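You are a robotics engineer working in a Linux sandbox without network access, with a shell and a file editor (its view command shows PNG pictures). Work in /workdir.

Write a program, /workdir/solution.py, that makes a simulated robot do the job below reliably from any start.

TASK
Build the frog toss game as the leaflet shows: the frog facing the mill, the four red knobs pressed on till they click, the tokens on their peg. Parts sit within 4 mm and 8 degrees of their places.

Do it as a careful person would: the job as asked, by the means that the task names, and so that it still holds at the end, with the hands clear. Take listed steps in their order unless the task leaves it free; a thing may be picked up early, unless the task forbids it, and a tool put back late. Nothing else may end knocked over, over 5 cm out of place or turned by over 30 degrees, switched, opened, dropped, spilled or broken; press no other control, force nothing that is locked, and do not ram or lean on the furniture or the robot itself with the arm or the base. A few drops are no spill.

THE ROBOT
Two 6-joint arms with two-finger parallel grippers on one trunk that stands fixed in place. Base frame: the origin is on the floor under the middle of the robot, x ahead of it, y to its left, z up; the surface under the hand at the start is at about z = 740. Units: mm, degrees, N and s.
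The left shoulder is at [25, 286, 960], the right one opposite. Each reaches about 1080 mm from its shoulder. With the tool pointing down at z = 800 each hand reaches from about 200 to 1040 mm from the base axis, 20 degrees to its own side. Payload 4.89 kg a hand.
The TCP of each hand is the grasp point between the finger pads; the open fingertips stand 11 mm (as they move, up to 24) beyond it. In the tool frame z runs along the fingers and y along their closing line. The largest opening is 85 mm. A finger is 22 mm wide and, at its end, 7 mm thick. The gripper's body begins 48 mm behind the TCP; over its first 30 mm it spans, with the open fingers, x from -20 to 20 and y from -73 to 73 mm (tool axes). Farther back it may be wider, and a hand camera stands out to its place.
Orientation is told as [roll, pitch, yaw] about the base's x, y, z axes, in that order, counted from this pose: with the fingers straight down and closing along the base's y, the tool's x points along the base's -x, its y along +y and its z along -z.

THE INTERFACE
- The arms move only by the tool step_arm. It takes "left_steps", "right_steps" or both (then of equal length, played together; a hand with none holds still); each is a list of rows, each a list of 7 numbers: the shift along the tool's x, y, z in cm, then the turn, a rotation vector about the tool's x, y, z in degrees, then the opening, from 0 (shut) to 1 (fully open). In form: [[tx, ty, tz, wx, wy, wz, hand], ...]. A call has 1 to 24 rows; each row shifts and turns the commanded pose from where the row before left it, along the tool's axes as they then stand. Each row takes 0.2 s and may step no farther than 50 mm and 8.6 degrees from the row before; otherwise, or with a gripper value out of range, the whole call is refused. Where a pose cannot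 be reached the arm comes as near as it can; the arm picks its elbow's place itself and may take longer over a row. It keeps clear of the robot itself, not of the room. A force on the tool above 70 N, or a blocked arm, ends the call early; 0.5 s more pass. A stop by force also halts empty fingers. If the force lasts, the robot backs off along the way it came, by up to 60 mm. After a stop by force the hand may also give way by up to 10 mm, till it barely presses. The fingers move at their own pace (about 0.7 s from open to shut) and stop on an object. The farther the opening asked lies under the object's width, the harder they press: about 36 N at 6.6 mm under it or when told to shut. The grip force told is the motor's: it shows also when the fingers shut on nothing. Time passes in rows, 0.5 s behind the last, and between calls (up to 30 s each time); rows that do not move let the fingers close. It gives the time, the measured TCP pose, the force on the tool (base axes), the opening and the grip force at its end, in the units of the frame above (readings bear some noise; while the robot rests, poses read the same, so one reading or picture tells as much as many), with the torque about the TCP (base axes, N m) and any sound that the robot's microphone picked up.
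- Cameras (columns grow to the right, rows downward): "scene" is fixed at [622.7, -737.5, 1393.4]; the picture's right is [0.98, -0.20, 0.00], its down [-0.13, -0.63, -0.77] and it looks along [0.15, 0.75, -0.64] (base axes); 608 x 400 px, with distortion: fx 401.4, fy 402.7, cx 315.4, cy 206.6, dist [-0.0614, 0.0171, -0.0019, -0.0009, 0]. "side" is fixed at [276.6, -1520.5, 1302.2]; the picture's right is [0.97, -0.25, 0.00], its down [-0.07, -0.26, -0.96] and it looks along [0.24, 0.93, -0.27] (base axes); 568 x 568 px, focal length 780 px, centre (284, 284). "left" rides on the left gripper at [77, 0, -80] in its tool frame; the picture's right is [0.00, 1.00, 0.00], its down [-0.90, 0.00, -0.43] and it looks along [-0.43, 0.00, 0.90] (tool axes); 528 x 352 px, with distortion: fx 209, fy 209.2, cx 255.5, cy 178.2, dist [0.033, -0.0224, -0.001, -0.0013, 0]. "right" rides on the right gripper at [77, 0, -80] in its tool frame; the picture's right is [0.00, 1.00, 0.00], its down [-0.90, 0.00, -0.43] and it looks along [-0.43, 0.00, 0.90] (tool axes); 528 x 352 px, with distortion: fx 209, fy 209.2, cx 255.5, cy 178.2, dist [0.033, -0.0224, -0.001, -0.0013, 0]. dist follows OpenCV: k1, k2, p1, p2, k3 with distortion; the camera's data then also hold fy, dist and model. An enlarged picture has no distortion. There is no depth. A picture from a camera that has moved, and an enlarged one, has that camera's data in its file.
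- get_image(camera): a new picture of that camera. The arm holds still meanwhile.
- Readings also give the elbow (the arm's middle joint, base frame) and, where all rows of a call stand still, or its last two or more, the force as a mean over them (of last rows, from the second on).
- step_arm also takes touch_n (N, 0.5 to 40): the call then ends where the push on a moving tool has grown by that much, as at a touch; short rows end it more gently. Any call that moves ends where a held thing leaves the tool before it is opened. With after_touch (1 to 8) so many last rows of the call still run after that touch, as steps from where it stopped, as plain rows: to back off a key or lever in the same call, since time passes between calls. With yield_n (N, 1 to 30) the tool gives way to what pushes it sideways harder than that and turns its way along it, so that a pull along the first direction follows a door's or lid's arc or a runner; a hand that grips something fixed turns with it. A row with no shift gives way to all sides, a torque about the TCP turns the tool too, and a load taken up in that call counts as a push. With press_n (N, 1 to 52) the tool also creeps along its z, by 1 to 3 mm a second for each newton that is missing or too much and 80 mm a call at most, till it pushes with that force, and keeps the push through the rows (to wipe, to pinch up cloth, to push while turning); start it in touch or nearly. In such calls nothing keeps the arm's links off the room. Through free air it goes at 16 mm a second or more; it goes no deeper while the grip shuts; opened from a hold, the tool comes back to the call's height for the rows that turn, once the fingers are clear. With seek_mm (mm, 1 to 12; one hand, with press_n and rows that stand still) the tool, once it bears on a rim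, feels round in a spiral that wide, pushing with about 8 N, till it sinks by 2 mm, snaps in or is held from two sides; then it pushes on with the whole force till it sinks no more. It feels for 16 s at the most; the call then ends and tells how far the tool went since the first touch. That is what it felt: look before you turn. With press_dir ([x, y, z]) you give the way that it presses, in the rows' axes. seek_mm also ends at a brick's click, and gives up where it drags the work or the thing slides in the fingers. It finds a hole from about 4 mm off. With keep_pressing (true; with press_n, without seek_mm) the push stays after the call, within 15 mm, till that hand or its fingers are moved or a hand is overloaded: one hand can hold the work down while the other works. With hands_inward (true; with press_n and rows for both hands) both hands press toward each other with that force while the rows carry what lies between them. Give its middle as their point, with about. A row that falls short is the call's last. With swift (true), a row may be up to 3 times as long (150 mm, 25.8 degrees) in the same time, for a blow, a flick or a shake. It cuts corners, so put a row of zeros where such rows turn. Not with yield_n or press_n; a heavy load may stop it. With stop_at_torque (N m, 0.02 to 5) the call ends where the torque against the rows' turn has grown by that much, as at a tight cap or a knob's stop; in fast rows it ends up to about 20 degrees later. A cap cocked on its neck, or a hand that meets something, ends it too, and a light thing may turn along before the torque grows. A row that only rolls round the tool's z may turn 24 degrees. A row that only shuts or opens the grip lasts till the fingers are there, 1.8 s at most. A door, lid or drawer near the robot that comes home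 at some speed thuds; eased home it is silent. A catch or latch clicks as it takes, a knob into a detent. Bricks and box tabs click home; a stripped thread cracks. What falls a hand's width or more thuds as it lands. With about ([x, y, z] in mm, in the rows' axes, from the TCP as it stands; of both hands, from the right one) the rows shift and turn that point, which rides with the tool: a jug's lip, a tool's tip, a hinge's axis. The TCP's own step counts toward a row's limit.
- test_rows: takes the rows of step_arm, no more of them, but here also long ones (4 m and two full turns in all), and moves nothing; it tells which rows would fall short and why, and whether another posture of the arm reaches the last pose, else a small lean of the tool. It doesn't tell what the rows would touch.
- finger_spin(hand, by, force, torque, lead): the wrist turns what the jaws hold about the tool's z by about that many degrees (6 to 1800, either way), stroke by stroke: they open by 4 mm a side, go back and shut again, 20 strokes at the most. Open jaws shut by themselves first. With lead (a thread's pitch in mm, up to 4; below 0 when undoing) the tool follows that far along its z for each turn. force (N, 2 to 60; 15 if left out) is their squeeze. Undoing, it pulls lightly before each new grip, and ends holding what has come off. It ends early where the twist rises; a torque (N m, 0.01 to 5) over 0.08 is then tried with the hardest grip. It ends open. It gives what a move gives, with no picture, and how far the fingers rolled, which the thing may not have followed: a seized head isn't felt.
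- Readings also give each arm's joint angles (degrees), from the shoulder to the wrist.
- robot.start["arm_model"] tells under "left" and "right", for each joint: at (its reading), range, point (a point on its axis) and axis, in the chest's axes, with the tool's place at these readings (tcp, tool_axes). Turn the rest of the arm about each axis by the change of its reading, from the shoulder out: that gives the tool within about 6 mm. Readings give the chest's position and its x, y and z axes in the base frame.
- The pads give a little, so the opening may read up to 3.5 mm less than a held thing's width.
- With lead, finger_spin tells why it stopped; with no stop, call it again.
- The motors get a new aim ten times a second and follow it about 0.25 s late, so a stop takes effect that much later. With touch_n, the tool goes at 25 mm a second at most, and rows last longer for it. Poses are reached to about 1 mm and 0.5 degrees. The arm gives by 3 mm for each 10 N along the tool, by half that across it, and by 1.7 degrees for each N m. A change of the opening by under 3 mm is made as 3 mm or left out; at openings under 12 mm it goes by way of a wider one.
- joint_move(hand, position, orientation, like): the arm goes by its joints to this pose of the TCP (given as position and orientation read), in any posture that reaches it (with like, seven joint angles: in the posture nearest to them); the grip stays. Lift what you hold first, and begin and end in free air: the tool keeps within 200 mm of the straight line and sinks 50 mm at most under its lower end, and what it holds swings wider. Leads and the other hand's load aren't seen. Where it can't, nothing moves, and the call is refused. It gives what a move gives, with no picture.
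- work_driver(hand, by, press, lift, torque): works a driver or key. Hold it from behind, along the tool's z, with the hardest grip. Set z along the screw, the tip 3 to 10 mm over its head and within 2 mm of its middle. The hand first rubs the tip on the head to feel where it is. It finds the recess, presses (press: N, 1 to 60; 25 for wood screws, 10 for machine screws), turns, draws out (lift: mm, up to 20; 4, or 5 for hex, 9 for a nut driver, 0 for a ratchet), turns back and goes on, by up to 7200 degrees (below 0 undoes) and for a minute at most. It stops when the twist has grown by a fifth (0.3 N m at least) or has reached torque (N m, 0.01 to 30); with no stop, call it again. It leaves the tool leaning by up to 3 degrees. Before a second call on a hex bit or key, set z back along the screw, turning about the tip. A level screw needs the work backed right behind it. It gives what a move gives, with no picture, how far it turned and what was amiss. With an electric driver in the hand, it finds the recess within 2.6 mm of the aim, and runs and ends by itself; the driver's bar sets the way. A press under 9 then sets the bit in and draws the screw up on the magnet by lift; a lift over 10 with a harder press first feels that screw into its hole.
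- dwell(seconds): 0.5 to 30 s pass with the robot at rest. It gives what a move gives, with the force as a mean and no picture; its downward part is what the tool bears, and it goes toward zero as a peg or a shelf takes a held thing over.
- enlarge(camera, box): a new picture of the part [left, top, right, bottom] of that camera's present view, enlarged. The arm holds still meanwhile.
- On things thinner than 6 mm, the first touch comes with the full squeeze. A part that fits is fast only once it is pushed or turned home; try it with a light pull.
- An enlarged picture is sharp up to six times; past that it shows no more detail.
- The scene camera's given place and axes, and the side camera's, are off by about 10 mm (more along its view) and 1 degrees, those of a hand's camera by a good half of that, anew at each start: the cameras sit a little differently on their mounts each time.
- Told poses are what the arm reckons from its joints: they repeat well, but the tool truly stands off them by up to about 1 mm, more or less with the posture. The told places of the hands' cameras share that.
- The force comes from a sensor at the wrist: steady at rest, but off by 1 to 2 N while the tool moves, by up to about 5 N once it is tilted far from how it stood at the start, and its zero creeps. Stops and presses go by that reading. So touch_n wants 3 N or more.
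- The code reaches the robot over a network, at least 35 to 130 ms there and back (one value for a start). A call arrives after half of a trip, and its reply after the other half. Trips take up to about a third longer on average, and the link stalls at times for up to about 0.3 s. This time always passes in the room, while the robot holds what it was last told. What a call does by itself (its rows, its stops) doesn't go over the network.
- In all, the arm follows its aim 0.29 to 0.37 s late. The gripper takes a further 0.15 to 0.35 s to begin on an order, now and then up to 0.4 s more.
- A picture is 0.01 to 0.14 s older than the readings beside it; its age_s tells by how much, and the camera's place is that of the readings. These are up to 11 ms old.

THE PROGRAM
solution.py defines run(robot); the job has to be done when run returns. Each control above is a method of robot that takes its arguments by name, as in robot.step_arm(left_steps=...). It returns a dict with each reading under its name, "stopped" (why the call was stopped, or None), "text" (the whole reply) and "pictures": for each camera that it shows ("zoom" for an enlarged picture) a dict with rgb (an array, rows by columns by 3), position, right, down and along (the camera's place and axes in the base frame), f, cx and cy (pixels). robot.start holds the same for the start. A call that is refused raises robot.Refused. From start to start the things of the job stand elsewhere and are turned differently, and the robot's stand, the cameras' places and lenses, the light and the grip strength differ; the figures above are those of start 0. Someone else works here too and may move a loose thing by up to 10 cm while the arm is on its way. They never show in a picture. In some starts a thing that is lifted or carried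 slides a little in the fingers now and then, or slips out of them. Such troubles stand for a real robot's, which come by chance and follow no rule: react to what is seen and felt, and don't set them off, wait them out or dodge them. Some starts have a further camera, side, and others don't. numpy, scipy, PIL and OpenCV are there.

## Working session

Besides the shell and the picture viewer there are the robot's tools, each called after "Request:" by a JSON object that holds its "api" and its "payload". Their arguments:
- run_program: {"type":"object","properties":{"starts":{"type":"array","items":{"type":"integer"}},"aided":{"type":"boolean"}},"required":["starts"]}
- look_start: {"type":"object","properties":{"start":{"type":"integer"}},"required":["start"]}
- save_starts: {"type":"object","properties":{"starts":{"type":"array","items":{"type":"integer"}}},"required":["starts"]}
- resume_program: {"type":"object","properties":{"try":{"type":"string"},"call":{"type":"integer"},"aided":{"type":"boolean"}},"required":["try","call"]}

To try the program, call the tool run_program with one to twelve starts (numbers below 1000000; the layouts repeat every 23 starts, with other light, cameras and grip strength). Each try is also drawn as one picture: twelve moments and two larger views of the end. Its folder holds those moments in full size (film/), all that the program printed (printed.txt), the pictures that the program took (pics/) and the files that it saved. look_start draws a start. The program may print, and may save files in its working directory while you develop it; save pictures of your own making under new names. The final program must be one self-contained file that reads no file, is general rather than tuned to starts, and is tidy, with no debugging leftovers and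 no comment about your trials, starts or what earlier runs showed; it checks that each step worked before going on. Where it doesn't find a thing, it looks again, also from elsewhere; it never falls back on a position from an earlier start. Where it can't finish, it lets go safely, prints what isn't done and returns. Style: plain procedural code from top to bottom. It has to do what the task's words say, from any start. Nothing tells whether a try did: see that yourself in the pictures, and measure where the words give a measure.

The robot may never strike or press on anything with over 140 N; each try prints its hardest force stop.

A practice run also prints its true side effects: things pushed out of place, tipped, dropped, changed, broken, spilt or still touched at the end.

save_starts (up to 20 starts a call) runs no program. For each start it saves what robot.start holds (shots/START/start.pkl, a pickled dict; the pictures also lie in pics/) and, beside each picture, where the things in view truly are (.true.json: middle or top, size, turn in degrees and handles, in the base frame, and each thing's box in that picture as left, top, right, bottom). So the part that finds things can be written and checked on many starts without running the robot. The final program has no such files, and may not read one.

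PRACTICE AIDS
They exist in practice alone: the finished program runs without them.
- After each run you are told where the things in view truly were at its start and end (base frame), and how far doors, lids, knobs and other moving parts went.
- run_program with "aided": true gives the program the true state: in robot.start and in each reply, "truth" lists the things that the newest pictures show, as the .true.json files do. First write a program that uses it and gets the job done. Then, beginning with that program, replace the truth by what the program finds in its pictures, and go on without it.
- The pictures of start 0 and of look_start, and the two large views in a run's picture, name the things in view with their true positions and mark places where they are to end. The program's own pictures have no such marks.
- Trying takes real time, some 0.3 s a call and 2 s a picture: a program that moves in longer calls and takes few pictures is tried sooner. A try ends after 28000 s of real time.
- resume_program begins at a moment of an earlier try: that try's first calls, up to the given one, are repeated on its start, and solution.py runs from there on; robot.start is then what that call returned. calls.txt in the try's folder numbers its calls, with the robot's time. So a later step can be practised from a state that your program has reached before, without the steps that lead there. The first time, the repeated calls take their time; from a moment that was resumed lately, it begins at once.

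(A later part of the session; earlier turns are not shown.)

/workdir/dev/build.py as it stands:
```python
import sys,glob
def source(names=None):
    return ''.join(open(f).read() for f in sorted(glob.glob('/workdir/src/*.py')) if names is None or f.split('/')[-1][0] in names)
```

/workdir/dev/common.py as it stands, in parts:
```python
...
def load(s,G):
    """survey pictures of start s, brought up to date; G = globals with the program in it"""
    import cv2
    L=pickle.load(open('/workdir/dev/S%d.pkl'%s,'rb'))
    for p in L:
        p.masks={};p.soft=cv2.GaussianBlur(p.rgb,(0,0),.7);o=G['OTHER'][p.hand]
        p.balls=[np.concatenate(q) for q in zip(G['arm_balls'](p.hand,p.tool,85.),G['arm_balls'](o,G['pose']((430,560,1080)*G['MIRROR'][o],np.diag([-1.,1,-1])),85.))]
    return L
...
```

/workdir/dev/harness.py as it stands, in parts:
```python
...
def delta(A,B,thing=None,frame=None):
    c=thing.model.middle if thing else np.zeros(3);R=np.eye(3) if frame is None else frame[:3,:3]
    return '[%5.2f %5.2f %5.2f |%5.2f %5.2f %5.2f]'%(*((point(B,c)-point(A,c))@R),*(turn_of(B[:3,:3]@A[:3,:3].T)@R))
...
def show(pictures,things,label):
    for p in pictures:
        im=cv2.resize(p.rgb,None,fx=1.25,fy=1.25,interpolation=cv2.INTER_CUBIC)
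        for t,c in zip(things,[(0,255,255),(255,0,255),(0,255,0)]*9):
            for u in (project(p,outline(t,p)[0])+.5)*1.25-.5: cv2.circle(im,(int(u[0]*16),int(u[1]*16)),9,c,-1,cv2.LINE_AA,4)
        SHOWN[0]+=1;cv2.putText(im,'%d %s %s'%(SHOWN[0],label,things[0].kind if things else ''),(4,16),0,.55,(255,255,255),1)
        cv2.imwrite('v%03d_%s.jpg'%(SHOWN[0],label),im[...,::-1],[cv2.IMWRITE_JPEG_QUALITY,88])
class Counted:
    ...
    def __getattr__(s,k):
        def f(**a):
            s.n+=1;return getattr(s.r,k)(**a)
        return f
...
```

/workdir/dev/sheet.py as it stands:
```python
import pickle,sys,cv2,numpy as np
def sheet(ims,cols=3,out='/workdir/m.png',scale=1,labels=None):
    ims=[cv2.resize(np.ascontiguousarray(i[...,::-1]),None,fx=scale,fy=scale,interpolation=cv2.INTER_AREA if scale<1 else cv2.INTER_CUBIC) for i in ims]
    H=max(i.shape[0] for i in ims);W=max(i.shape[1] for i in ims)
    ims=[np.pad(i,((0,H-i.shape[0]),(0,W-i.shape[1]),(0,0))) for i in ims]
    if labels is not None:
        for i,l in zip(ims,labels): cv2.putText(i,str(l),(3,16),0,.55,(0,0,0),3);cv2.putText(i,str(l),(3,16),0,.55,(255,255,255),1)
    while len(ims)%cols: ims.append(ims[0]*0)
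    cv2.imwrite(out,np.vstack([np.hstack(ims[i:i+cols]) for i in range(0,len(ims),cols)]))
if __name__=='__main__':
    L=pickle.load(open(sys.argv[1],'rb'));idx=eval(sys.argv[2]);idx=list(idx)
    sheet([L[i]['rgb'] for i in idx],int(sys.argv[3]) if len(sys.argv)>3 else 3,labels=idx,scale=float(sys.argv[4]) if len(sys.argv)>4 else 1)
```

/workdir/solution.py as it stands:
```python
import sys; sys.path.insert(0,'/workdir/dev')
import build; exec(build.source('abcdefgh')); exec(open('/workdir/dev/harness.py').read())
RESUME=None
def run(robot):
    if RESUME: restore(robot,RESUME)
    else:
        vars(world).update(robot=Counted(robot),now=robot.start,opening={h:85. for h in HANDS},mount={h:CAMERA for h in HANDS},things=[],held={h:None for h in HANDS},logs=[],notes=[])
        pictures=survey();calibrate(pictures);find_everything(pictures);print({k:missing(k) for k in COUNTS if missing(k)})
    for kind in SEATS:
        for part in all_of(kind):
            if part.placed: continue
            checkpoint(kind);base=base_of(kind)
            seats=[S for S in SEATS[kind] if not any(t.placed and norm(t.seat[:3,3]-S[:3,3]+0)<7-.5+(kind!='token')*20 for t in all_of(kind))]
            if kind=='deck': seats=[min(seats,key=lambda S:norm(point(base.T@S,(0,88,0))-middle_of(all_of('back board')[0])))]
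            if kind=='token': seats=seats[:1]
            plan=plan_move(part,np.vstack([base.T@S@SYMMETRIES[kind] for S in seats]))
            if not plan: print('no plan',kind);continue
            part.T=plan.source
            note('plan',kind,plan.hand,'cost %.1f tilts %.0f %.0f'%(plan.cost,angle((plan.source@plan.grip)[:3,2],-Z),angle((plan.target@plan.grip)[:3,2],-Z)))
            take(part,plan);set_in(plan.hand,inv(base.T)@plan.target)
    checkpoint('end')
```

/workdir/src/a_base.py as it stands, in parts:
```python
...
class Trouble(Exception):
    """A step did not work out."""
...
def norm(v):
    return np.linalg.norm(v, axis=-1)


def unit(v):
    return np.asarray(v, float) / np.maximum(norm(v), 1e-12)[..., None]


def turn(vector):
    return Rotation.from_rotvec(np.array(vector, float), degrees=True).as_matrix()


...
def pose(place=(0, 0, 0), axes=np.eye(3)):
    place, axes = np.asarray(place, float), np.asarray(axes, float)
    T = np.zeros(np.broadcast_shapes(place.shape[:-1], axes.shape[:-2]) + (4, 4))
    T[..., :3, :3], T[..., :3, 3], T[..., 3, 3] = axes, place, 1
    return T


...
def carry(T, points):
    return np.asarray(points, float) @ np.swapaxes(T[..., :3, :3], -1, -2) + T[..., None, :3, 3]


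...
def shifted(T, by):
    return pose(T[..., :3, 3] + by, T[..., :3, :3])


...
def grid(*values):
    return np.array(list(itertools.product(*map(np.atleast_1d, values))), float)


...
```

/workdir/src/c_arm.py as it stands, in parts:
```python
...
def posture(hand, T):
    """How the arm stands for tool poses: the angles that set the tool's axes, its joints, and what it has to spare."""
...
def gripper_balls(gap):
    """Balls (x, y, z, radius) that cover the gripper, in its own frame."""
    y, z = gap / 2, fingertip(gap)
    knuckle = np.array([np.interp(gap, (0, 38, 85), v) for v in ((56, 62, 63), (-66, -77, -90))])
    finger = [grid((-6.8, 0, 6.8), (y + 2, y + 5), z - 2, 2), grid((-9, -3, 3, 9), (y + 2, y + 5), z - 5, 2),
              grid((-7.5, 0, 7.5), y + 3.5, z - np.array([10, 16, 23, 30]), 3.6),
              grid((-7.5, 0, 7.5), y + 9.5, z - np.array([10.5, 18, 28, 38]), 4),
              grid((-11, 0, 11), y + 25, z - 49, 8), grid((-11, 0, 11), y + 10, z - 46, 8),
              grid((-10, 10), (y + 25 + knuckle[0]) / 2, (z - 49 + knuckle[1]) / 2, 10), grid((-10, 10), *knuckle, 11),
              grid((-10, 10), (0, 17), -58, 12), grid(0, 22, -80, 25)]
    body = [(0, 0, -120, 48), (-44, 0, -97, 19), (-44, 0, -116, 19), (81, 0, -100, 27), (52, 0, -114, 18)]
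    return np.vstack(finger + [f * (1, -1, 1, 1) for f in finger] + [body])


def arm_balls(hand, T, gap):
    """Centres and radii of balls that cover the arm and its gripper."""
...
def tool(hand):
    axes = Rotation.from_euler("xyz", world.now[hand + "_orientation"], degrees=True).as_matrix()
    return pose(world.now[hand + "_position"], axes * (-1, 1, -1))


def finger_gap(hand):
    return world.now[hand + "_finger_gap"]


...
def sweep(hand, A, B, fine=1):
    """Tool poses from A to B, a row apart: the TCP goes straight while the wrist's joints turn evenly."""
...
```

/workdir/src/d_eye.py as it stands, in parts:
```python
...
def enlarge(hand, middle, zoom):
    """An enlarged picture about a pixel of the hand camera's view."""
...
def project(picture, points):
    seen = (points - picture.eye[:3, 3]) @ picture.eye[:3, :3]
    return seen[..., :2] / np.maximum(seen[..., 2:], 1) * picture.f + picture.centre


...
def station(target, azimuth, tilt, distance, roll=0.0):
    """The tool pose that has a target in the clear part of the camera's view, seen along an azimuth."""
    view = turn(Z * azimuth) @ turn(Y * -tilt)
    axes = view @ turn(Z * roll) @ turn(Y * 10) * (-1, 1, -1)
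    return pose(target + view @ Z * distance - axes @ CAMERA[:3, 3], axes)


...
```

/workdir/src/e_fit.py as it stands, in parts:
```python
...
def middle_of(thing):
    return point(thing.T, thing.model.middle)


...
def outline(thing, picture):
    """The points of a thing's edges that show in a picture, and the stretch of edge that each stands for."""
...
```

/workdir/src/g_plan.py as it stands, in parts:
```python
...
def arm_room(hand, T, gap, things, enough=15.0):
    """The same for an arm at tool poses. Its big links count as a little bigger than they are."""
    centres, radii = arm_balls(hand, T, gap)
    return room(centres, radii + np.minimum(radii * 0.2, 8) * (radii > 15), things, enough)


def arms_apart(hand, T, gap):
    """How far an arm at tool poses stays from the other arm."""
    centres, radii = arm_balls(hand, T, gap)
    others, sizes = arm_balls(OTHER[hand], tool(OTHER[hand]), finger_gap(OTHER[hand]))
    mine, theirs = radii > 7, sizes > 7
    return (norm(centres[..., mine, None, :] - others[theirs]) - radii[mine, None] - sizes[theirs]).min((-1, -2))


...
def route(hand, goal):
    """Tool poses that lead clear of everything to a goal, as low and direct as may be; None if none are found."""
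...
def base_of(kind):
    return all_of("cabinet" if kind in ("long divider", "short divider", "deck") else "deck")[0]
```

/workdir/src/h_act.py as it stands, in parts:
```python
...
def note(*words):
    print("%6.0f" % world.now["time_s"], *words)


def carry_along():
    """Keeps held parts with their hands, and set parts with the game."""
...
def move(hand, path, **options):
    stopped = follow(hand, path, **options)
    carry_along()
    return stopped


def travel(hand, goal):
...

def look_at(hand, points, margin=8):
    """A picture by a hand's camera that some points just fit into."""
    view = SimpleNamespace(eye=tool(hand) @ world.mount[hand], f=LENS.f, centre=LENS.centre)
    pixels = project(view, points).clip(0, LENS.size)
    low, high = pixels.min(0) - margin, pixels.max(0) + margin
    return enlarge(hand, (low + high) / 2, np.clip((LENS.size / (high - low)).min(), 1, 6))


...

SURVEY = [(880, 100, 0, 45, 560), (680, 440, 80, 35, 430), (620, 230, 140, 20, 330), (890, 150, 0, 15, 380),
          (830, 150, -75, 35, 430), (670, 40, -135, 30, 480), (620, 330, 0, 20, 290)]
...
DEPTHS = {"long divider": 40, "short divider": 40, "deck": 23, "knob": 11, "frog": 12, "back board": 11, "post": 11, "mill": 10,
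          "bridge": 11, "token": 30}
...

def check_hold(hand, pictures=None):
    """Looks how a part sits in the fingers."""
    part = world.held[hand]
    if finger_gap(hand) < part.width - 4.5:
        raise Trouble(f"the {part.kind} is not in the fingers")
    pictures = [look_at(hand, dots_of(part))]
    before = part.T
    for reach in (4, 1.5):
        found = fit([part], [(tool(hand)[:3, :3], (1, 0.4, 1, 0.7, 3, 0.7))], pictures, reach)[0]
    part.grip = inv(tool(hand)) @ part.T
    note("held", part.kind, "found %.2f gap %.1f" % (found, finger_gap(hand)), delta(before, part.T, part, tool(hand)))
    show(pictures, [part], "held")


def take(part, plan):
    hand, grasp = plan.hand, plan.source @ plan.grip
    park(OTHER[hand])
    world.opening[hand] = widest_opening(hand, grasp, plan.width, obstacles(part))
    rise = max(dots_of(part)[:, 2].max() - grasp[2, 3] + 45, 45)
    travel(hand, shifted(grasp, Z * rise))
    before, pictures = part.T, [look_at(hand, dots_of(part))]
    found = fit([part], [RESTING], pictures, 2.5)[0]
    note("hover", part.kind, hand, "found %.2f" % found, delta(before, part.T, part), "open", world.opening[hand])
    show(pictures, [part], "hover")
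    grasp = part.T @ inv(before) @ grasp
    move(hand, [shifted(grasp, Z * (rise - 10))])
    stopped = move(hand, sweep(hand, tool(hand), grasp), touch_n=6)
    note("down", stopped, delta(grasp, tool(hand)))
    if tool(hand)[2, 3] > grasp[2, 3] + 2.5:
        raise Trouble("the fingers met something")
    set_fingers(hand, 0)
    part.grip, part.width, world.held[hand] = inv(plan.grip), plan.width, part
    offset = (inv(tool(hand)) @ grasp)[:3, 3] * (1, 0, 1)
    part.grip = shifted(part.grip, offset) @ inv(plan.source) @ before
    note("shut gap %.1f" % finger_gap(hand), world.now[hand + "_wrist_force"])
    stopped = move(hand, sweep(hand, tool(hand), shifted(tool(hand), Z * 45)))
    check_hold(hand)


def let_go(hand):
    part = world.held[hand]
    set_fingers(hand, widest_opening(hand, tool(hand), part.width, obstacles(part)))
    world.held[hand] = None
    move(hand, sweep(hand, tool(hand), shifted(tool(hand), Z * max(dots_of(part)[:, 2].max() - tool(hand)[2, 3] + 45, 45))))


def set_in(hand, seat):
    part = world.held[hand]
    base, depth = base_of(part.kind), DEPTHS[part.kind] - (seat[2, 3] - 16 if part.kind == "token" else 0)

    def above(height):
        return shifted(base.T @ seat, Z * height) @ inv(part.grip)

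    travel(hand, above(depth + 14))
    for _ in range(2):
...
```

View /workdir/m.png

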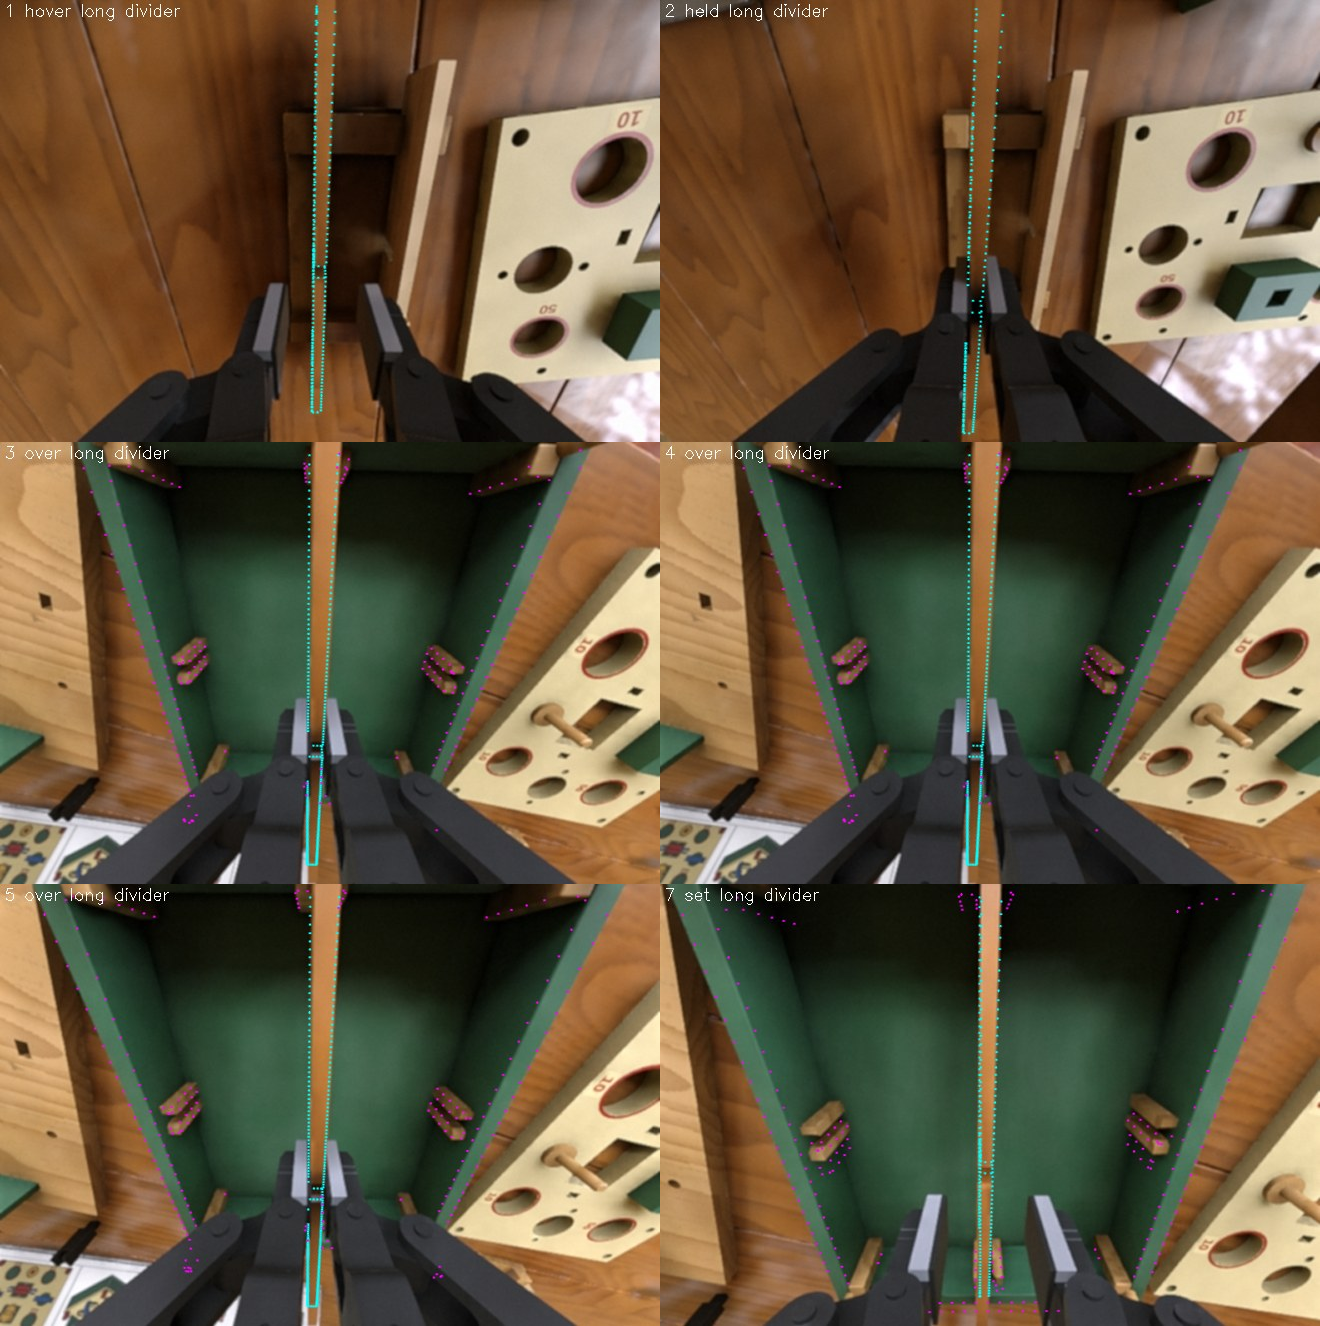

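```bash
cd /workdir; python - <<'E'
import re
s=open('src/c_arm.py').read()
s=s.replace("grid((-10, 10), (0, 17), -58, 12), grid(0, 22, -80, 25)]","grid((-11, 11), y / 2 + 12, z / 2 - 50, 9), grid((-10, 10), (0, 17), -58, 12), grid(0, 22, -80, 25)]")
open('src/c_arm.py','w').write(s)
s=open('src/h_act.py').read()
a=s.index("def look_at(");b=s.index("SURVEY = ")
s=s[:a]+'''def preview(hand, T):
    """What is known of the picture that a hand's camera would take from a tool pose."""
    balls = zip(arm_balls(hand, T, finger_gap(hand)), arm_balls(OTHER[hand], tool(OTHER[hand]), finger_gap(OTHER[hand])))
    return SimpleNamespace(eye=T @ world.mount[hand], f=LENS.f, centre=LENS.centre, rgb=np.empty(LENS.size[::-1]),
                           balls=[np.concatenate(part) for part in balls])


def look_at(hand, points, margin=8):
    """A picture by a hand's camera that some points just fit into."""
    pixels = project(preview(hand, tool(hand)), points).clip(0, LENS.size)
    low, high = pixels.min(0) - margin, pixels.max(0) + margin
    return enlarge(hand, (low + high) / 2, np.clip((LENS.size / (high - low)).min(), 1, 6))


def dots_of(thing):
    return carry(thing.T, thing.model.dots)


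def insight(thing, picture):
    """How firmly the edges that a picture can show pin a thing down: an information matrix for its shift and turn."""
    points, stretches = outline(thing, picture)
    back = picture.eye[:3, 3] - points
    across = np.cross(unit(back), stretches)
    slopes = unit(across) * (200 / (norm(back) + 100))[:, None]
    rows = np.c_[slopes, np.cross(points - middle_of(thing), slopes) / thing.model.radius]
    return rows.T * norm(across) @ rows / thing.model.radius


def watch(hand, thing, pictures=()):
    """Takes a hand's camera to where it adds the most to what some pictures show of a thing. Tells whether it got there."""
    choices = grid(np.arange(0, 360, 20), (20, 38, 54, 68), np.array([150, 210, 290, 380]) + thing.model.radius, (0, -90, 90, 180))
    tools = np.array([station(middle_of(thing), *choice) for choice in choices])
    spare = posture(hand, tools).spare
    choices, tools, spare = choices[spare > 5], tools[spare > 5], spare[spare > 5]
    clear = arm_room(hand, tools, finger_gap(hand), world.things, 30) > 22
    clear[clear] = arms_apart(hand, tools[clear], finger_gap(hand)) > 40
    nearest = {}
    for k in sorted(np.flatnonzero(clear), key=lambda k: choices[k, 2] + abs(choices[k, 3]) / 4 - min(spare[k], 30)):
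        nearest.setdefault(tuple(choices[k, :2]), tools[k])
    known = 0.02 * np.eye(6) + sum(insight(thing, picture) for picture in pictures)
    for T in sorted(nearest.values(), key=lambda T: np.trace(inv(known + insight(thing, preview(hand, T)))))[:8]:
        if route(hand, T) is not None:
            travel(hand, T)
            return True
    return False


'''+s[b:]
a=s.index("def check_hold(");b=s.index("def take(")
s=s[:a]+'''def check_hold(hand):
    part = world.held[hand]
    if finger_gap(hand) < part.width - 4.5:
        raise Trouble(f"the {part.kind} is not in the fingers")


'''+s[b:]
a=s.index("def set_in(")
s=s[:a]+'''def measure(hand, base, seat):
    """Looks with both cameras how the held part stands to its seat."""
    part = world.held[hand]
    both = np.vstack([dots_of(part), carry(base.T @ seat, part.model.dots)])
    pictures = [look_at(eye, points) for eye in HANDS for points in (both, np.vstack([both, dots_of(base)]))]
    before = part.T, base.T
    for reach in (4, 1.5):
        found = fit([part, base], [(tool(hand)[:3, :3], (1, 0.3, 1, 0.5, 2, 0.5)), STANDING], pictures, reach)
    part.grip = inv(tool(hand)) @ part.T
    note("over", found.round(2), "part", delta(before[0], part.T, part, tool(hand)), "base", delta(before[1], base.T, base))
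    show(pictures, [part, base], "over")


def set_in(hand, seat):
    part = world.held[hand]
    base, depth = base_of(part.kind), DEPTHS[part.kind] - (seat[2, 3] - 16 if part.kind == "token" else 0)

    def above(height):
        return shifted(base.T @ seat, Z * height) @ inv(part.grip)

    travel(hand, above(depth + 14))
    note("watch", watch(OTHER[hand], part, [preview(hand, tool(hand))]), tool(OTHER[hand])[:3, 3])
    for _ in range(2):
        measure(hand, base, seat)
        move(hand, sweep(hand, tool(hand), above(depth + 8)))
        move(hand, [above(depth + 4)])
        note("   off", delta(above(depth + 4), tool(hand)))
    stopped = move(hand, [above(depth + 1), above(0), above(-1)], touch_n=5)
    note("down", bool(stopped), delta(above(0), tool(hand)), world.now[hand + "_wrist_force"])
    if tool(hand)[2, 3] > above(2)[2, 3]:
        measure(hand, base, seat)
        note("   off", delta(above(0), tool(hand)))
        stopped = move(hand, [tool(hand)], press_n=10, seek_mm=2, press_dir=(-tool(hand)[2, :3]).tolist())
        note("seek", delta(above(0), tool(hand)), remarks())
    measure(hand, base, seat)
    note("   off", delta(above(0), tool(hand)))
    let_go(hand)
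    pictures = [look_at(eye, points) for eye in HANDS for points in (dots_of(part), dots_of(base))]
    found = fit([part, base], [(np.eye(3), (1, 1, 3, 3, 3, 3)), STANDING], pictures, 2.5)
    note("set", part.kind, found, delta(base.T @ seat, part.T, part, base.T), remarks())
    show(pictures, [part, base], "set")
    part.placed, part.seat = True, seat
    carry_along()
'''
open('src/h_act.py','w').write(s)
s=open('dev/harness.py').read()
s+='''def remarks():
    return ' / '.join(l for l in world.now['text'].split('\\n') if not l.startswith(('left_','right_','chest','time_s')))
'''
s=s.replace("s.n+=1;return getattr(s.r,k)(**a)","""s.n+=1;r=getattr(s.r,k)(**a)
            for l in r['text'].split('\\n'):
                if 'sound' in l.lower() or 'heard' in l.lower(): print('   SOUND',s.n,l,[q for q in r if not q.startswith(('left_','right_'))])
            return r""")
open('dev/harness.py','w').write(s)
s=open('solution.py').read()
s=s.replace("RESUME=None","RESUME='014_start27/ck100.pkl'").replace("for kind in SEATS:","for kind in list(SEATS)[:3]:")
open('solution.py','w').write(s)
E
sed -n 95,104p runs/014_start27/calls.txt | cut -c1-150
```

```text
95 65.0 s enlarge
96 65.1 s enlarge
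97 65.3 s enlarge
98 65.4 s enlarge
99 65.5 s enlarge
100 65.7 s enlarge
101 98.4 s step_arm
102 102.0 s step_arm
103 102.2 s enlarge
104 103.5 s step_arm
```

Request:
{"api": "resume_program", "payload": {"try": "014_start27", "call": 100}}

```text
start 27: the program ran to its end; ended at 190 s after 102 calls; force stops 0; side effects: none; picture: runs/015_start27/film.png
truly, at the start (base frame, mm): green game cabinet middle [669.0, 139.0, 776.0], turned -161.0 degrees; long divider middle [866.0, 388.0, 767.0], turned -93.0 degrees; short divider middle [822.0, 390.0, 767.0], turned -93.0 degrees; cream game deck middle [643.0, 410.0, 763.0], turned 5.0 degrees; green back board middle [835.0, -155.0, 790.0], turned -90.0 degrees; brass frog middle [795.0, -370.0, 767.0], turned 96.0 degrees; black mill post middle [902.0, 177.0, 762.0], turned -40.0 degrees; blue bridge middle [520.0, -155.0, 768.0], turned -92.0 degrees; black mill post middle [908.0, -37.0, 762.0], turned -159.0 degrees; blue bridge middle [947.0, -217.0, 768.0], turned -167.0 degrees; red paddle mill middle [663.0, -335.0, 754.0], turned 24.0 degrees; brass token middle [573.0, -80.0, 769.0], turned -90.0 degrees; brass token middle [573.0, -155.0, 769.0], turned -90.0 degrees; brass token middle [573.0, -230.0, 769.0], turned -90.0 degrees; red corner knob middle [755.0, -270.0, 765.0], turned -46.0 degrees; red corner knob middle [578.0, -302.0, 753.0], turned 70.0 degrees
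truly, at the end (base frame, mm): green game cabinet middle [669.0, 140.0, 776.0], turned -161.0 degrees; long divider middle [668.0, 140.0, 767.0], turned -161.0 degrees; short divider middle [669.0, 140.0, 767.0], turned -71.0 degrees; cream game deck middle [668.0, 140.0, 813.0], turned -161.0 degrees; green back board middle [835.0, -155.0, 790.0], turned -90.0 degrees; brass frog middle [795.0, -370.0, 767.0], turned 96.0 degrees; black mill post middle [902.0, 177.0, 762.0], turned -40.0 degrees; blue bridge middle [520.0, -155.0, 768.0], turned -92.0 degrees; black mill post middle [908.0, -37.0, 762.0], turned -159.0 degrees; blue bridge middle [947.0, -217.0, 768.0], turned -167.0 degrees; red paddle mill middle [663.0, -335.0, 754.0], turned 24.0 degrees; brass token middle [573.0, -80.0, 769.0], turned -90.0 degrees; brass token middle [573.0, -155.0, 769.0], turned -90.0 degrees; brass token middle [573.0, -230.0, 769.0], turned -90.0 degrees; red corner knob middle [755.0, -270.0, 765.0], turned -46.0 degrees; red corner knob middle [578.0, -302.0, 753.0], turned 70.0 degrees
 [200.0, -140.0]
--- call 132 short divider cpu 3
   102 plan short divider left cost 1.6 tilts 0 0
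   112 hover short divider left found 0.92 [-0.17  0.21  0.19 | 0.35  0.02 -0.09] open 30
   116 down None [-0.32 -0.62 -0.31 | 0.04 -0.17  0.05]
   118 shut gap 5.9 [0.3, -0.4, 0.9]
   128 watch True [515.7 150.2 878.7]
   128 over [0.7  0.69] part [-0.07 -0.08  0.54 | 0.72 -0.50  0.05] base [ 0.11  0.36 -0.09 | 0.02  0.01  0.02]
   131    off [-0.49 -0.50 -0.28 | 0.19 -0.15  0.12]
   131 over [0.69 0.67] part [ 0.14  0.01  0.14 |-0.01  0.06 -0.09] base [-0.01 -0.02  0.02 | 0.01 -0.02 -0.00]
   135    off [-0.37  0.14 -0.16 | 0.25 -0.12 -0.19]
   138 down False [ 0.13 -0.06 -0.56 |-0.01  0.32 -0.19] [-0.2, 0.2, 0.5]
   138 over [0.64 0.61] part [ 0.31 -0.06 -0.58 |-0.17 -0.09  0.17] base [-0.27  0.23  0.19 |-0.05  0.10 -0.01]
   138    off [ 0.10 -0.05 -0.13 | 0.01  0.03 -0.35]
   142 set short divider [0.63 0.63] [-0.54  0.06 -1.12 | 0.04  0.14 -0.26] left joints allow a turn about the tool's z of: [120.0, -230.0]
--- call 164 deck cpu 5
   142 plan deck left cost 2.0 tilts 0 0
   151 hover deck left found 0.92 [-0.08  0.69  0.23 |-0.14  0.06  0.03] open 68
   156 down None [-0.20  0.23 -0.01 |-0.09  0.16 -0.11]
   157 shut gap 44.0 [-0.3, 0.1, 1.3]
   170 watch True [531.4  26.3 988.1]
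   170 over [0.64 0.71] part [ 0.22  0.27  3.57 |-0.74 -0.15 -0.11] base [ 0.41  0.71 -0.38 | 0.18 -0.11  0.28]
   174    off [ 0.15  0.20 -0.02 |-0.08  0.07 -0.10]
   174 over [0.8  0.76] part [-0.33  0.01  0.12 |-0.03  0.08  0.02] base [ 1.13  1.68 -0.71 | 0.33 -0.26  0.16]
   177    off [ 0.10  0.35  0.14 |-0.24  0.09  0.12]
   178 down True [-0.50 -0.55 25.54 |-0.15  0.12  0.12] [0.3, -0.1, -1.2]
   178 over [0.81 0.91] part [ 0.11 -0.08  0.22 | 0.00 -0.28  0.05] base [ 0.28  0.44 -0.14 | 0.30 -0.20  0.08]
   178    off [-0.55 -0.61 25.61 |-0.54  0.59 -0.01]
   185 seek [-2.05 -1.91  1.81 |-0.95  0.55 -0.42] left joints allow a turn about the tool's z of: [30.0, -320.0] / the left tool went since the first touch: [-1.9, -1.6, -23.2] / stopped in row 3 (left hand): it sank and bears again, or is held from two sides; the commanded pose is now the measured one
   185 over [0.82 0.67] part [-0.04  0.01 -0.53 | 0.11  0.11  0.06] base [-0.01 -0.47  0.15 | 0.04  0.07  0.10]
   185    off [-2.26 -1.51  2.16 |-0.85  0.42 -0.58]
   190 set deck [0.86 0.67] [ 1.77  0.51  1.52 | 0.52 -0.43 -0.38] left joints allow a turn about the tool's z of: [30.0, -320.0]
--- call 202 end cpu 7
```

```bash
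cd /workdir; head -14 runs/015_start27/printed.txt | cut -c1-220; ls runs/015_start27/v*; python - <<'E'
import cv2,numpy as np,glob
f=sorted(glob.glob('runs/015_start27/v*.jpg'))
print(len(f))
ims=[cv2.imread(f[i]) for i in (3,4,35,37,38,46)]
cv2.imwrite('m.png',np.vstack([np.hstack(ims[i:i+2]) for i in (0,2,4)]))
E
```

```text
--- call 100 long divider cpu 1
    66 plan long divider left cost 1.3 tilts 0 0
    72 hover long divider left found 0.92 [-0.12 -0.95  0.10 |-0.27  0.03 -0.01] open 30
    76 down None [-0.06 -0.16  0.01 | 0.11 -0.03 -0.03]
    78 shut gap 5.9 [-0.3, -0.3, 0.7]
    88 watch True [647.6   6.7 946.7]
    88 over [0.7  0.74] part [-1.01 -0.30  0.12 | 0.34 -0.43 -0.10] base [-0.24  0.15  0.22 |-0.17  0.02  0.04]
    91    off [ 0.08 -0.22  0.64 |-0.34  0.09  0.25]
    91 over [0.74 0.75] part [-0.00 -0.01 -0.16 |-0.12  0.04  0.10] base [-0.05 -0.15 -0.04 | 0.02 -0.01  0.01]
    95    off [ 0.27 -0.21  0.74 |-0.01 -0.27 -0.36]
    98 down False [-0.53  0.09 -1.06 |-0.27  0.17  0.14] [-0.1, -0.1, 0.6]
    98 over [0.75 0.76] part [-0.35  0.01 -0.33 |-1.53 -0.07  0.11] base [ 0.30 -0.02  0.01 | 0.13  0.08 -0.11]
    98    off [-0.38 -0.21 -0.74 | 1.07  0.51  0.13]
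   102 set long divider [0.8  0.75] [ 0.18 -1.08 -1.33 |-2.92 -0.10  0.18] left joints allow a turn about the tool's z of: [200.0, -140.0]
runs/015_start27/v001_hover.jpg
runs/015_start27/v002_over.jpg
runs/015_start27/v003_over.jpg
runs/015_start27/v004_over.jpg
runs/015_start27/v005_over.jpg
runs/015_start27/v006_over.jpg
runs/015_start27/v007_over.jpg
runs/015_start27/v008_over.jpg
runs/015_start27/v009_over.jpg
runs/015_start27/v010_over.jpg
runs/015_start27/v011_over.jpg
runs/015_start27/v012_over.jpg
runs/015_start27/v013_over.jpg
runs/015_start27/v014_set.jpg
runs/015_start27/v015_set.jpg
runs/015_start27/v016_set.jpg
runs/015_start27/v017_set.jpg
runs/015_start27/v018_hover.jpg
runs/015_start27/v019_over.jpg
runs/015_start27/v020_over.jpg
runs/015_start27/v021_over.jpg
runs/015_start27/v022_over.jpg
runs/015_start27/v023_over.jpg
runs/015_start27/v024_over.jpg
runs/015_start27/v025_over.jpg
runs/015_start27/v026_over.jpg
runs/015_start27/v027_over.jpg
runs/015_start27/v028_over.jpg
runs/015_start27/v029_over.jpg
runs/015_start27/v030_over.jpg
runs/015_start27/v031_set.jpg
runs/015_start27/v032_set.jpg
runs/015_start27/v033_set.jpg
runs/015_start27/v034_set.jpg
runs/015_start27/v035_hover.jpg
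runs/015_start27/v036_over.jpg
runs/015_start27/v037_over.jpg
runs/015_start27/v038_over.jpg
runs/015_start27/v039_over.jpg
runs/015_start27/v040_over.jpg
runs/015_start27/v041_over.jpg
runs/015_start27/v042_over.jpg
runs/015_start27/v043_over.jpg
runs/015_start27/v044_over.jpg
runs/015_start27/v045_over.jpg
runs/015_start27/v046_over.jpg
runs/015_start27/v047_over.jpg
runs/015_start27/v048_over.jpg
runs/015_start27/v049_over.jpg
runs/015_start27/v050_over.jpg
runs/015_start27/v051_over.jpg
runs/015_start27/v052_set.jpg
runs/015_start27/v053_set.jpg
runs/015_start27/v054_set.jpg
runs/015_start27/v055_set.jpg
55
```

View /workdir/m.png

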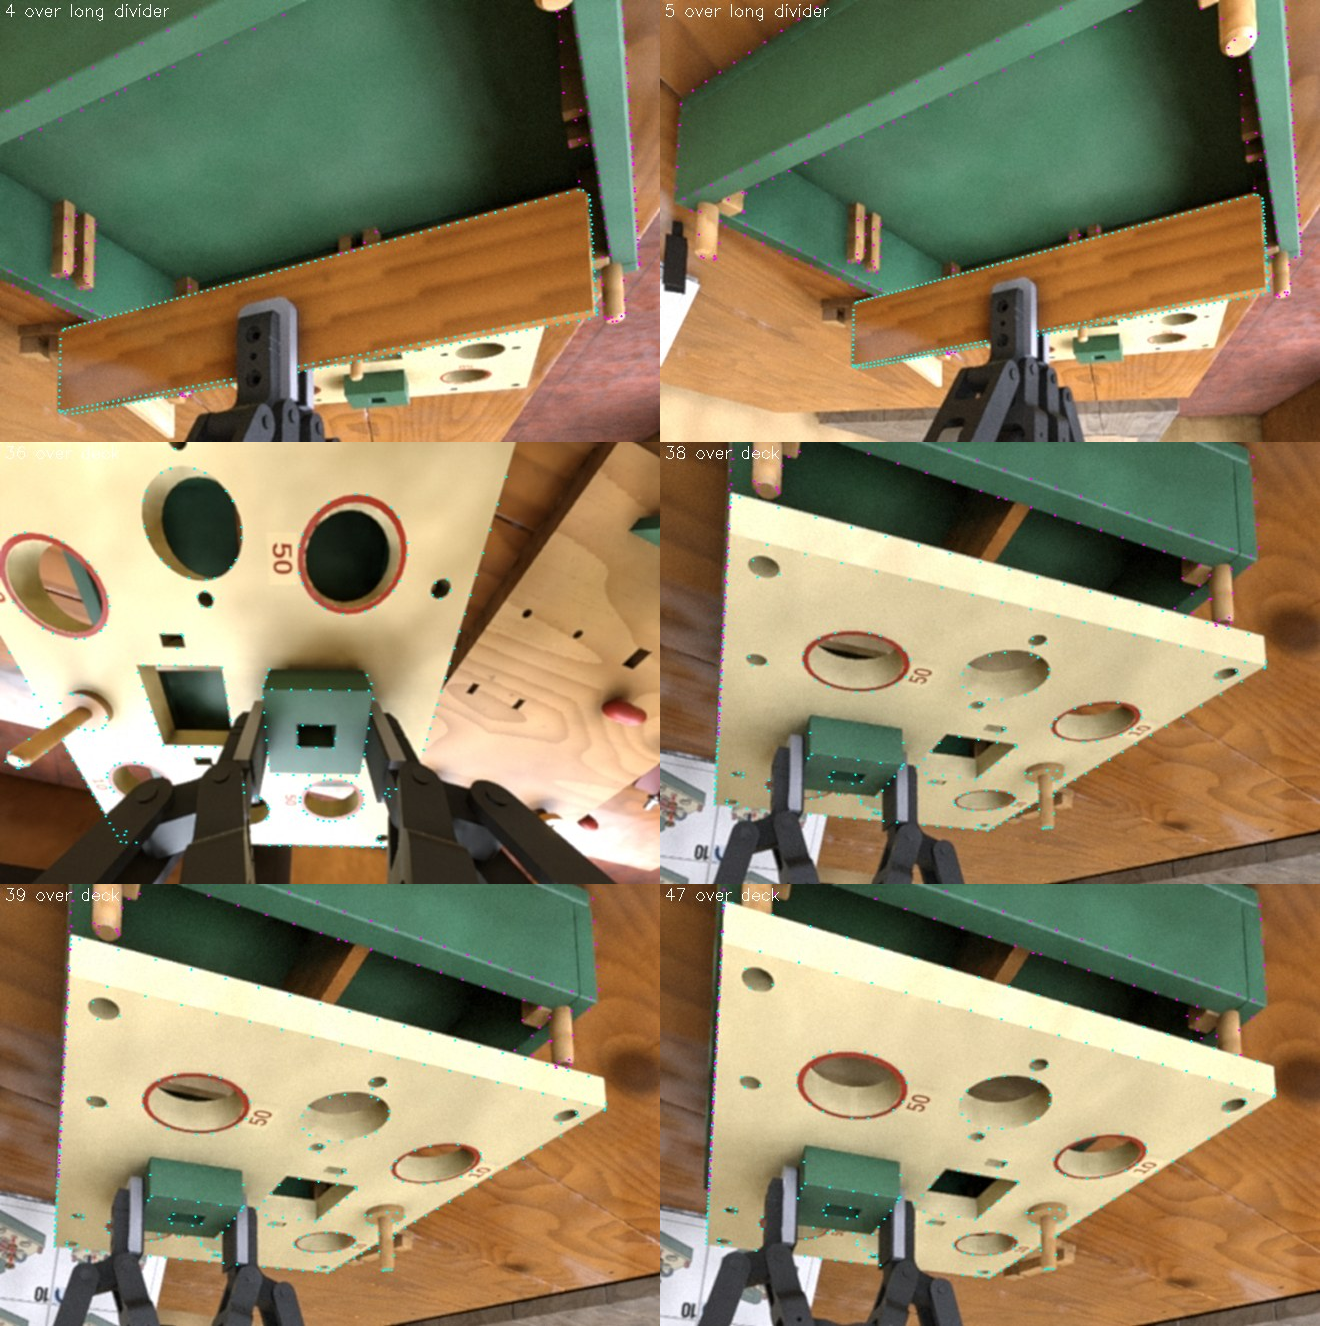

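```bash
cd /workdir; python - <<'E'
import json,glob
seen={}
for f in glob.glob('shots/*/pics/*.true.json'):
    for t in json.load(open(f))['things']: seen.setdefault(t['name'],t)
for k,t in seen.items(): print({a:b for a,b in t.items() if a not in('box',)})
E
cat dev/metro.py | head -60
```

```text
{'name': 'green game cabinet', 'centre': [685.0, 114.0, 776.0], 'size': [240.0, 200.0, 73.0], 'yaw': 86.0, 'tilt': 0, 'foot_top_z': [740.0, 813.0]}
{'name': 'long divider', 'centre': [948.0, 342.0, 767.0], 'size': [219.0, 6.0, 38.0], 'yaw': -72.0, 'tilt': 0, 'foot_top_z': [748.0, 786.0]}
{'name': 'short divider', 'centre': [907.0, 328.0, 767.0], 'size': [179.0, 6.0, 38.0], 'yaw': -72.0, 'tilt': 0, 'foot_top_z': [748.0, 786.0]}
{'name': 'cream game deck', 'centre': [674.0, 411.0, 763.0], 'size': [240.0, 200.0, 46.0], 'yaw': 90.0, 'tilt': 0, 'foot_top_z': [740.0, 786.0]}
{'name': 'green back board', 'centre': [835.0, -255.0, 790.0], 'size': [180.0, 8.0, 91.0], 'yaw': -90.0, 'tilt': 0, 'foot_top_z': [745.0, 836.0]}
{'name': 'brass frog', 'centre': [855.0, -2.0, 767.0], 'size': [41.0, 46.0, 54.0], 'yaw': 107.0, 'tilt': 0, 'foot_top_z': [740.0, 794.0]}
{'name': 'black mill post', 'centre': [529.0, 4.0, 762.0], 'size': [12.0, 16.0, 44.0], 'yaw': -36.0, 'tilt': 0, 'foot_top_z': [740.0, 784.0]}
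{'name': 'blue bridge', 'centre': [514.0, -95.0, 768.0], 'size': [58.0, 14.0, 56.0], 'yaw': 97.0, 'tilt': 0, 'foot_top_z': [740.0, 796.0]}
{'name': 'red paddle mill', 'centre': [812.0, -414.0, 757.0], 'size': [92.0, 28.0, 28.0], 'yaw': 94.0, 'tilt': 9, 'foot_top_z': [736.0, 778.0]}
{'name': 'brass token', 'centre': [573.0, -180.0, 769.0], 'size': [32.0, 32.0, 7.0], 'yaw': -90.0, 'tilt': 0, 'foot_top_z': [766.0, 773.0]}
{'name': 'red corner knob', 'centre': [766.0, -257.0, 764.0], 'size': [19.0, 19.0, 25.0], 'yaw': -152.0, 'tilt': 101, 'foot_top_z': [749.0, 779.0]}
import pickle,sys,cv2,numpy as np
sys.path.insert(0,'/workdir/dev')
exec(open('/workdir/src/a_base.py').read())
from sheet import sheet
np.set_printoptions(suppress=True,precision=2,linewidth=150)
def prj(z,P):
    c=(P-z['P'])@z['Q'];return c[:,:2]/c[:,2:]*z['f']+[z['cx']-.5,z['cy']-.5]
def visible(m,T,z,sil=False):
    eye=point(inv(T),z['P']);d=eye-m['at'];f1=(d*m['n1']).sum(1)>0;f2=(d*m['n2']).sum(1)>0
    k=np.where(m['rim'],f1,(f1!=f2)|(m['sharp']&f1&f2&(not sil)))
    i=np.flatnonzero(k);u=prj(z,carry(T,m['at'][i]));i=i[(u>6).all(1)&(u<[521,347]).all(1)]
    return i[~hidden_by(m,m['at'][i],eye,-.05)]
def overlay(m,T,z,sc=1.5,crop=None):
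    im=cv2.resize(z['rgb'],None,fx=sc,fy=sc,interpolation=cv2.INTER_CUBIC)
    i=visible(m,T,z)
    for u in (prj(z,carry(T,m['at'][i]))+.5)*sc-.5: cv2.circle(im,(int(u[0]*16),int(u[1]*16)),10,(0,255,255),-1,cv2.LINE_AA,4)
    if crop:
        u=((prj(z,point(T,m['middle'])[None])[0]+.5)*sc).astype(int);x=max(0,u[0]-crop//2);y=max(0,u[1]-crop//2);im=im[y:y+crop,x:x+crop]
    return im
def search(z,u,n,R):
    if 'F' not in z:
        l=cv2.GaussianBlur(z['rgb'].astype(np.float32),(0,0),.7)
        z['F']=np.dstack([l.mean(2),1.5*(l[...,0]-l[...,1]),1.5*(l[...,2]-l[...,1])])
    s=np.arange(-R-2,R+3);t=n[:,::-1]*[1,-1];pr=0
    for o in(-1.5,0,1.5):
        g=(u[:,None]+s[None,:,None]*n[:,None]+o*t[:,None]).astype(np.float32)
        pr=pr+cv2.remap(z['F'],g[...,0],g[...,1],cv2.INTER_LINEAR,borderMode=cv2.BORDER_REPLICATE)/3
    G=np.linalg.norm(pr[:,2:]-pr[:,:-2],axis=2);a,b,c=G[:,:-2],G[:,1:-1],G[:,2:]
    lv=(pr[:,4:,0]+pr[:,:-4,0])/2+25;a,b,c=a/lv,b/lv,c/lv
    sc=np.where((b>=a)&(b>c),np.sqrt(b),0)*np.exp(-.5*(s[2:-2]/(R*.6))**2);k=sc.argmax(1);r=np.arange(len(u))
    a,b,c=a[r,k],b[r,k],c[r,k]
    return s[2:-2][k]+.5*(a-c)/np.minimum(a-2*b+c,-1e-6),np.minimum(b/.15,1)*(sc.max(1)>0)
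def nudge(T,x,c): return shifted(turned_about(T,x[3:6],c),x[:3])
def metro(make,par,free,sets,Rs=(14,10,7,5,4,3,3),sil=False,step=.7,slop=.15):
    """sets: list of [T, pictures]; surface displacement by signed distance"""
    par=dict(par);p0=dict(par)
    for it,R in enumerate(Rs):
        m=shape(*make(**par),step=step);fr=free if it>=2 else []
        D=[]
        base=np.vstack(list(make(**par)[0])+[h[0] for h in make(**par)[1]])
        # vertex-wise derivative, spread on samples through the edge they lie on
        if fr:
            own=edge_owner(make(**par),m)
            for k in fr:
                q=dict(par);q[k]+=.01;mm=make(**q);dv=(np.vstack(list(mm[0])+[h[0] for h in mm[1]])-base)/.01
                D.append(dv[own[0]]*(1-own[2])[:,None]+dv[own[1]]*own[2][:,None])
        npic=sum(len(s[1]) for s in sets);N=len(fr)+6*len(sets)+2*npic;Js=[];rs=[];ws=[];pi=0
        for si,(T,pics) in enumerate(sets):
            c=point(T,m['middle'])
            for z in pics:
                i=visible(m,T,z,sil);pi+=1
                if not len(i): continue
                P=carry(T,m['at'][i]);u=prj(z,P);t=prj(z,P+.1*m['along'][i]@T[:3,:3].T)-u;ln=np.linalg.norm(t,axis=1)*10*m['length'][i];t=unit(t);n=t[:,::-1]*[1,-1]
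                g=np.stack([((prj(z,P+.01*e)-u)*n).sum(1)/.01 for e in np.eye(3)],1)
                r,w=search(z,u,n,R);J=np.zeros((len(i),N))
                for k,d in enumerate(D): J[:,k]=(d[i]@T[:3,:3].T*g).sum(1)
                o=len(fr)+6*si;J[:,o:o+3]=g;J[:,o+3:o+6]=np.cross(P-c,g)*np.pi/180
                o=len(fr)+6*len(sets)+2*(pi-1);J[:,o:o+2]=g@z['Q'][:,:2]
                Js.append(J);rs.append(r);ws.append(w*np.minimum(ln,4)/4)
        J=np.vstack(Js);r=np.concatenate(rs);w0=np.concatenate(ws);x=np.zeros(N)
```

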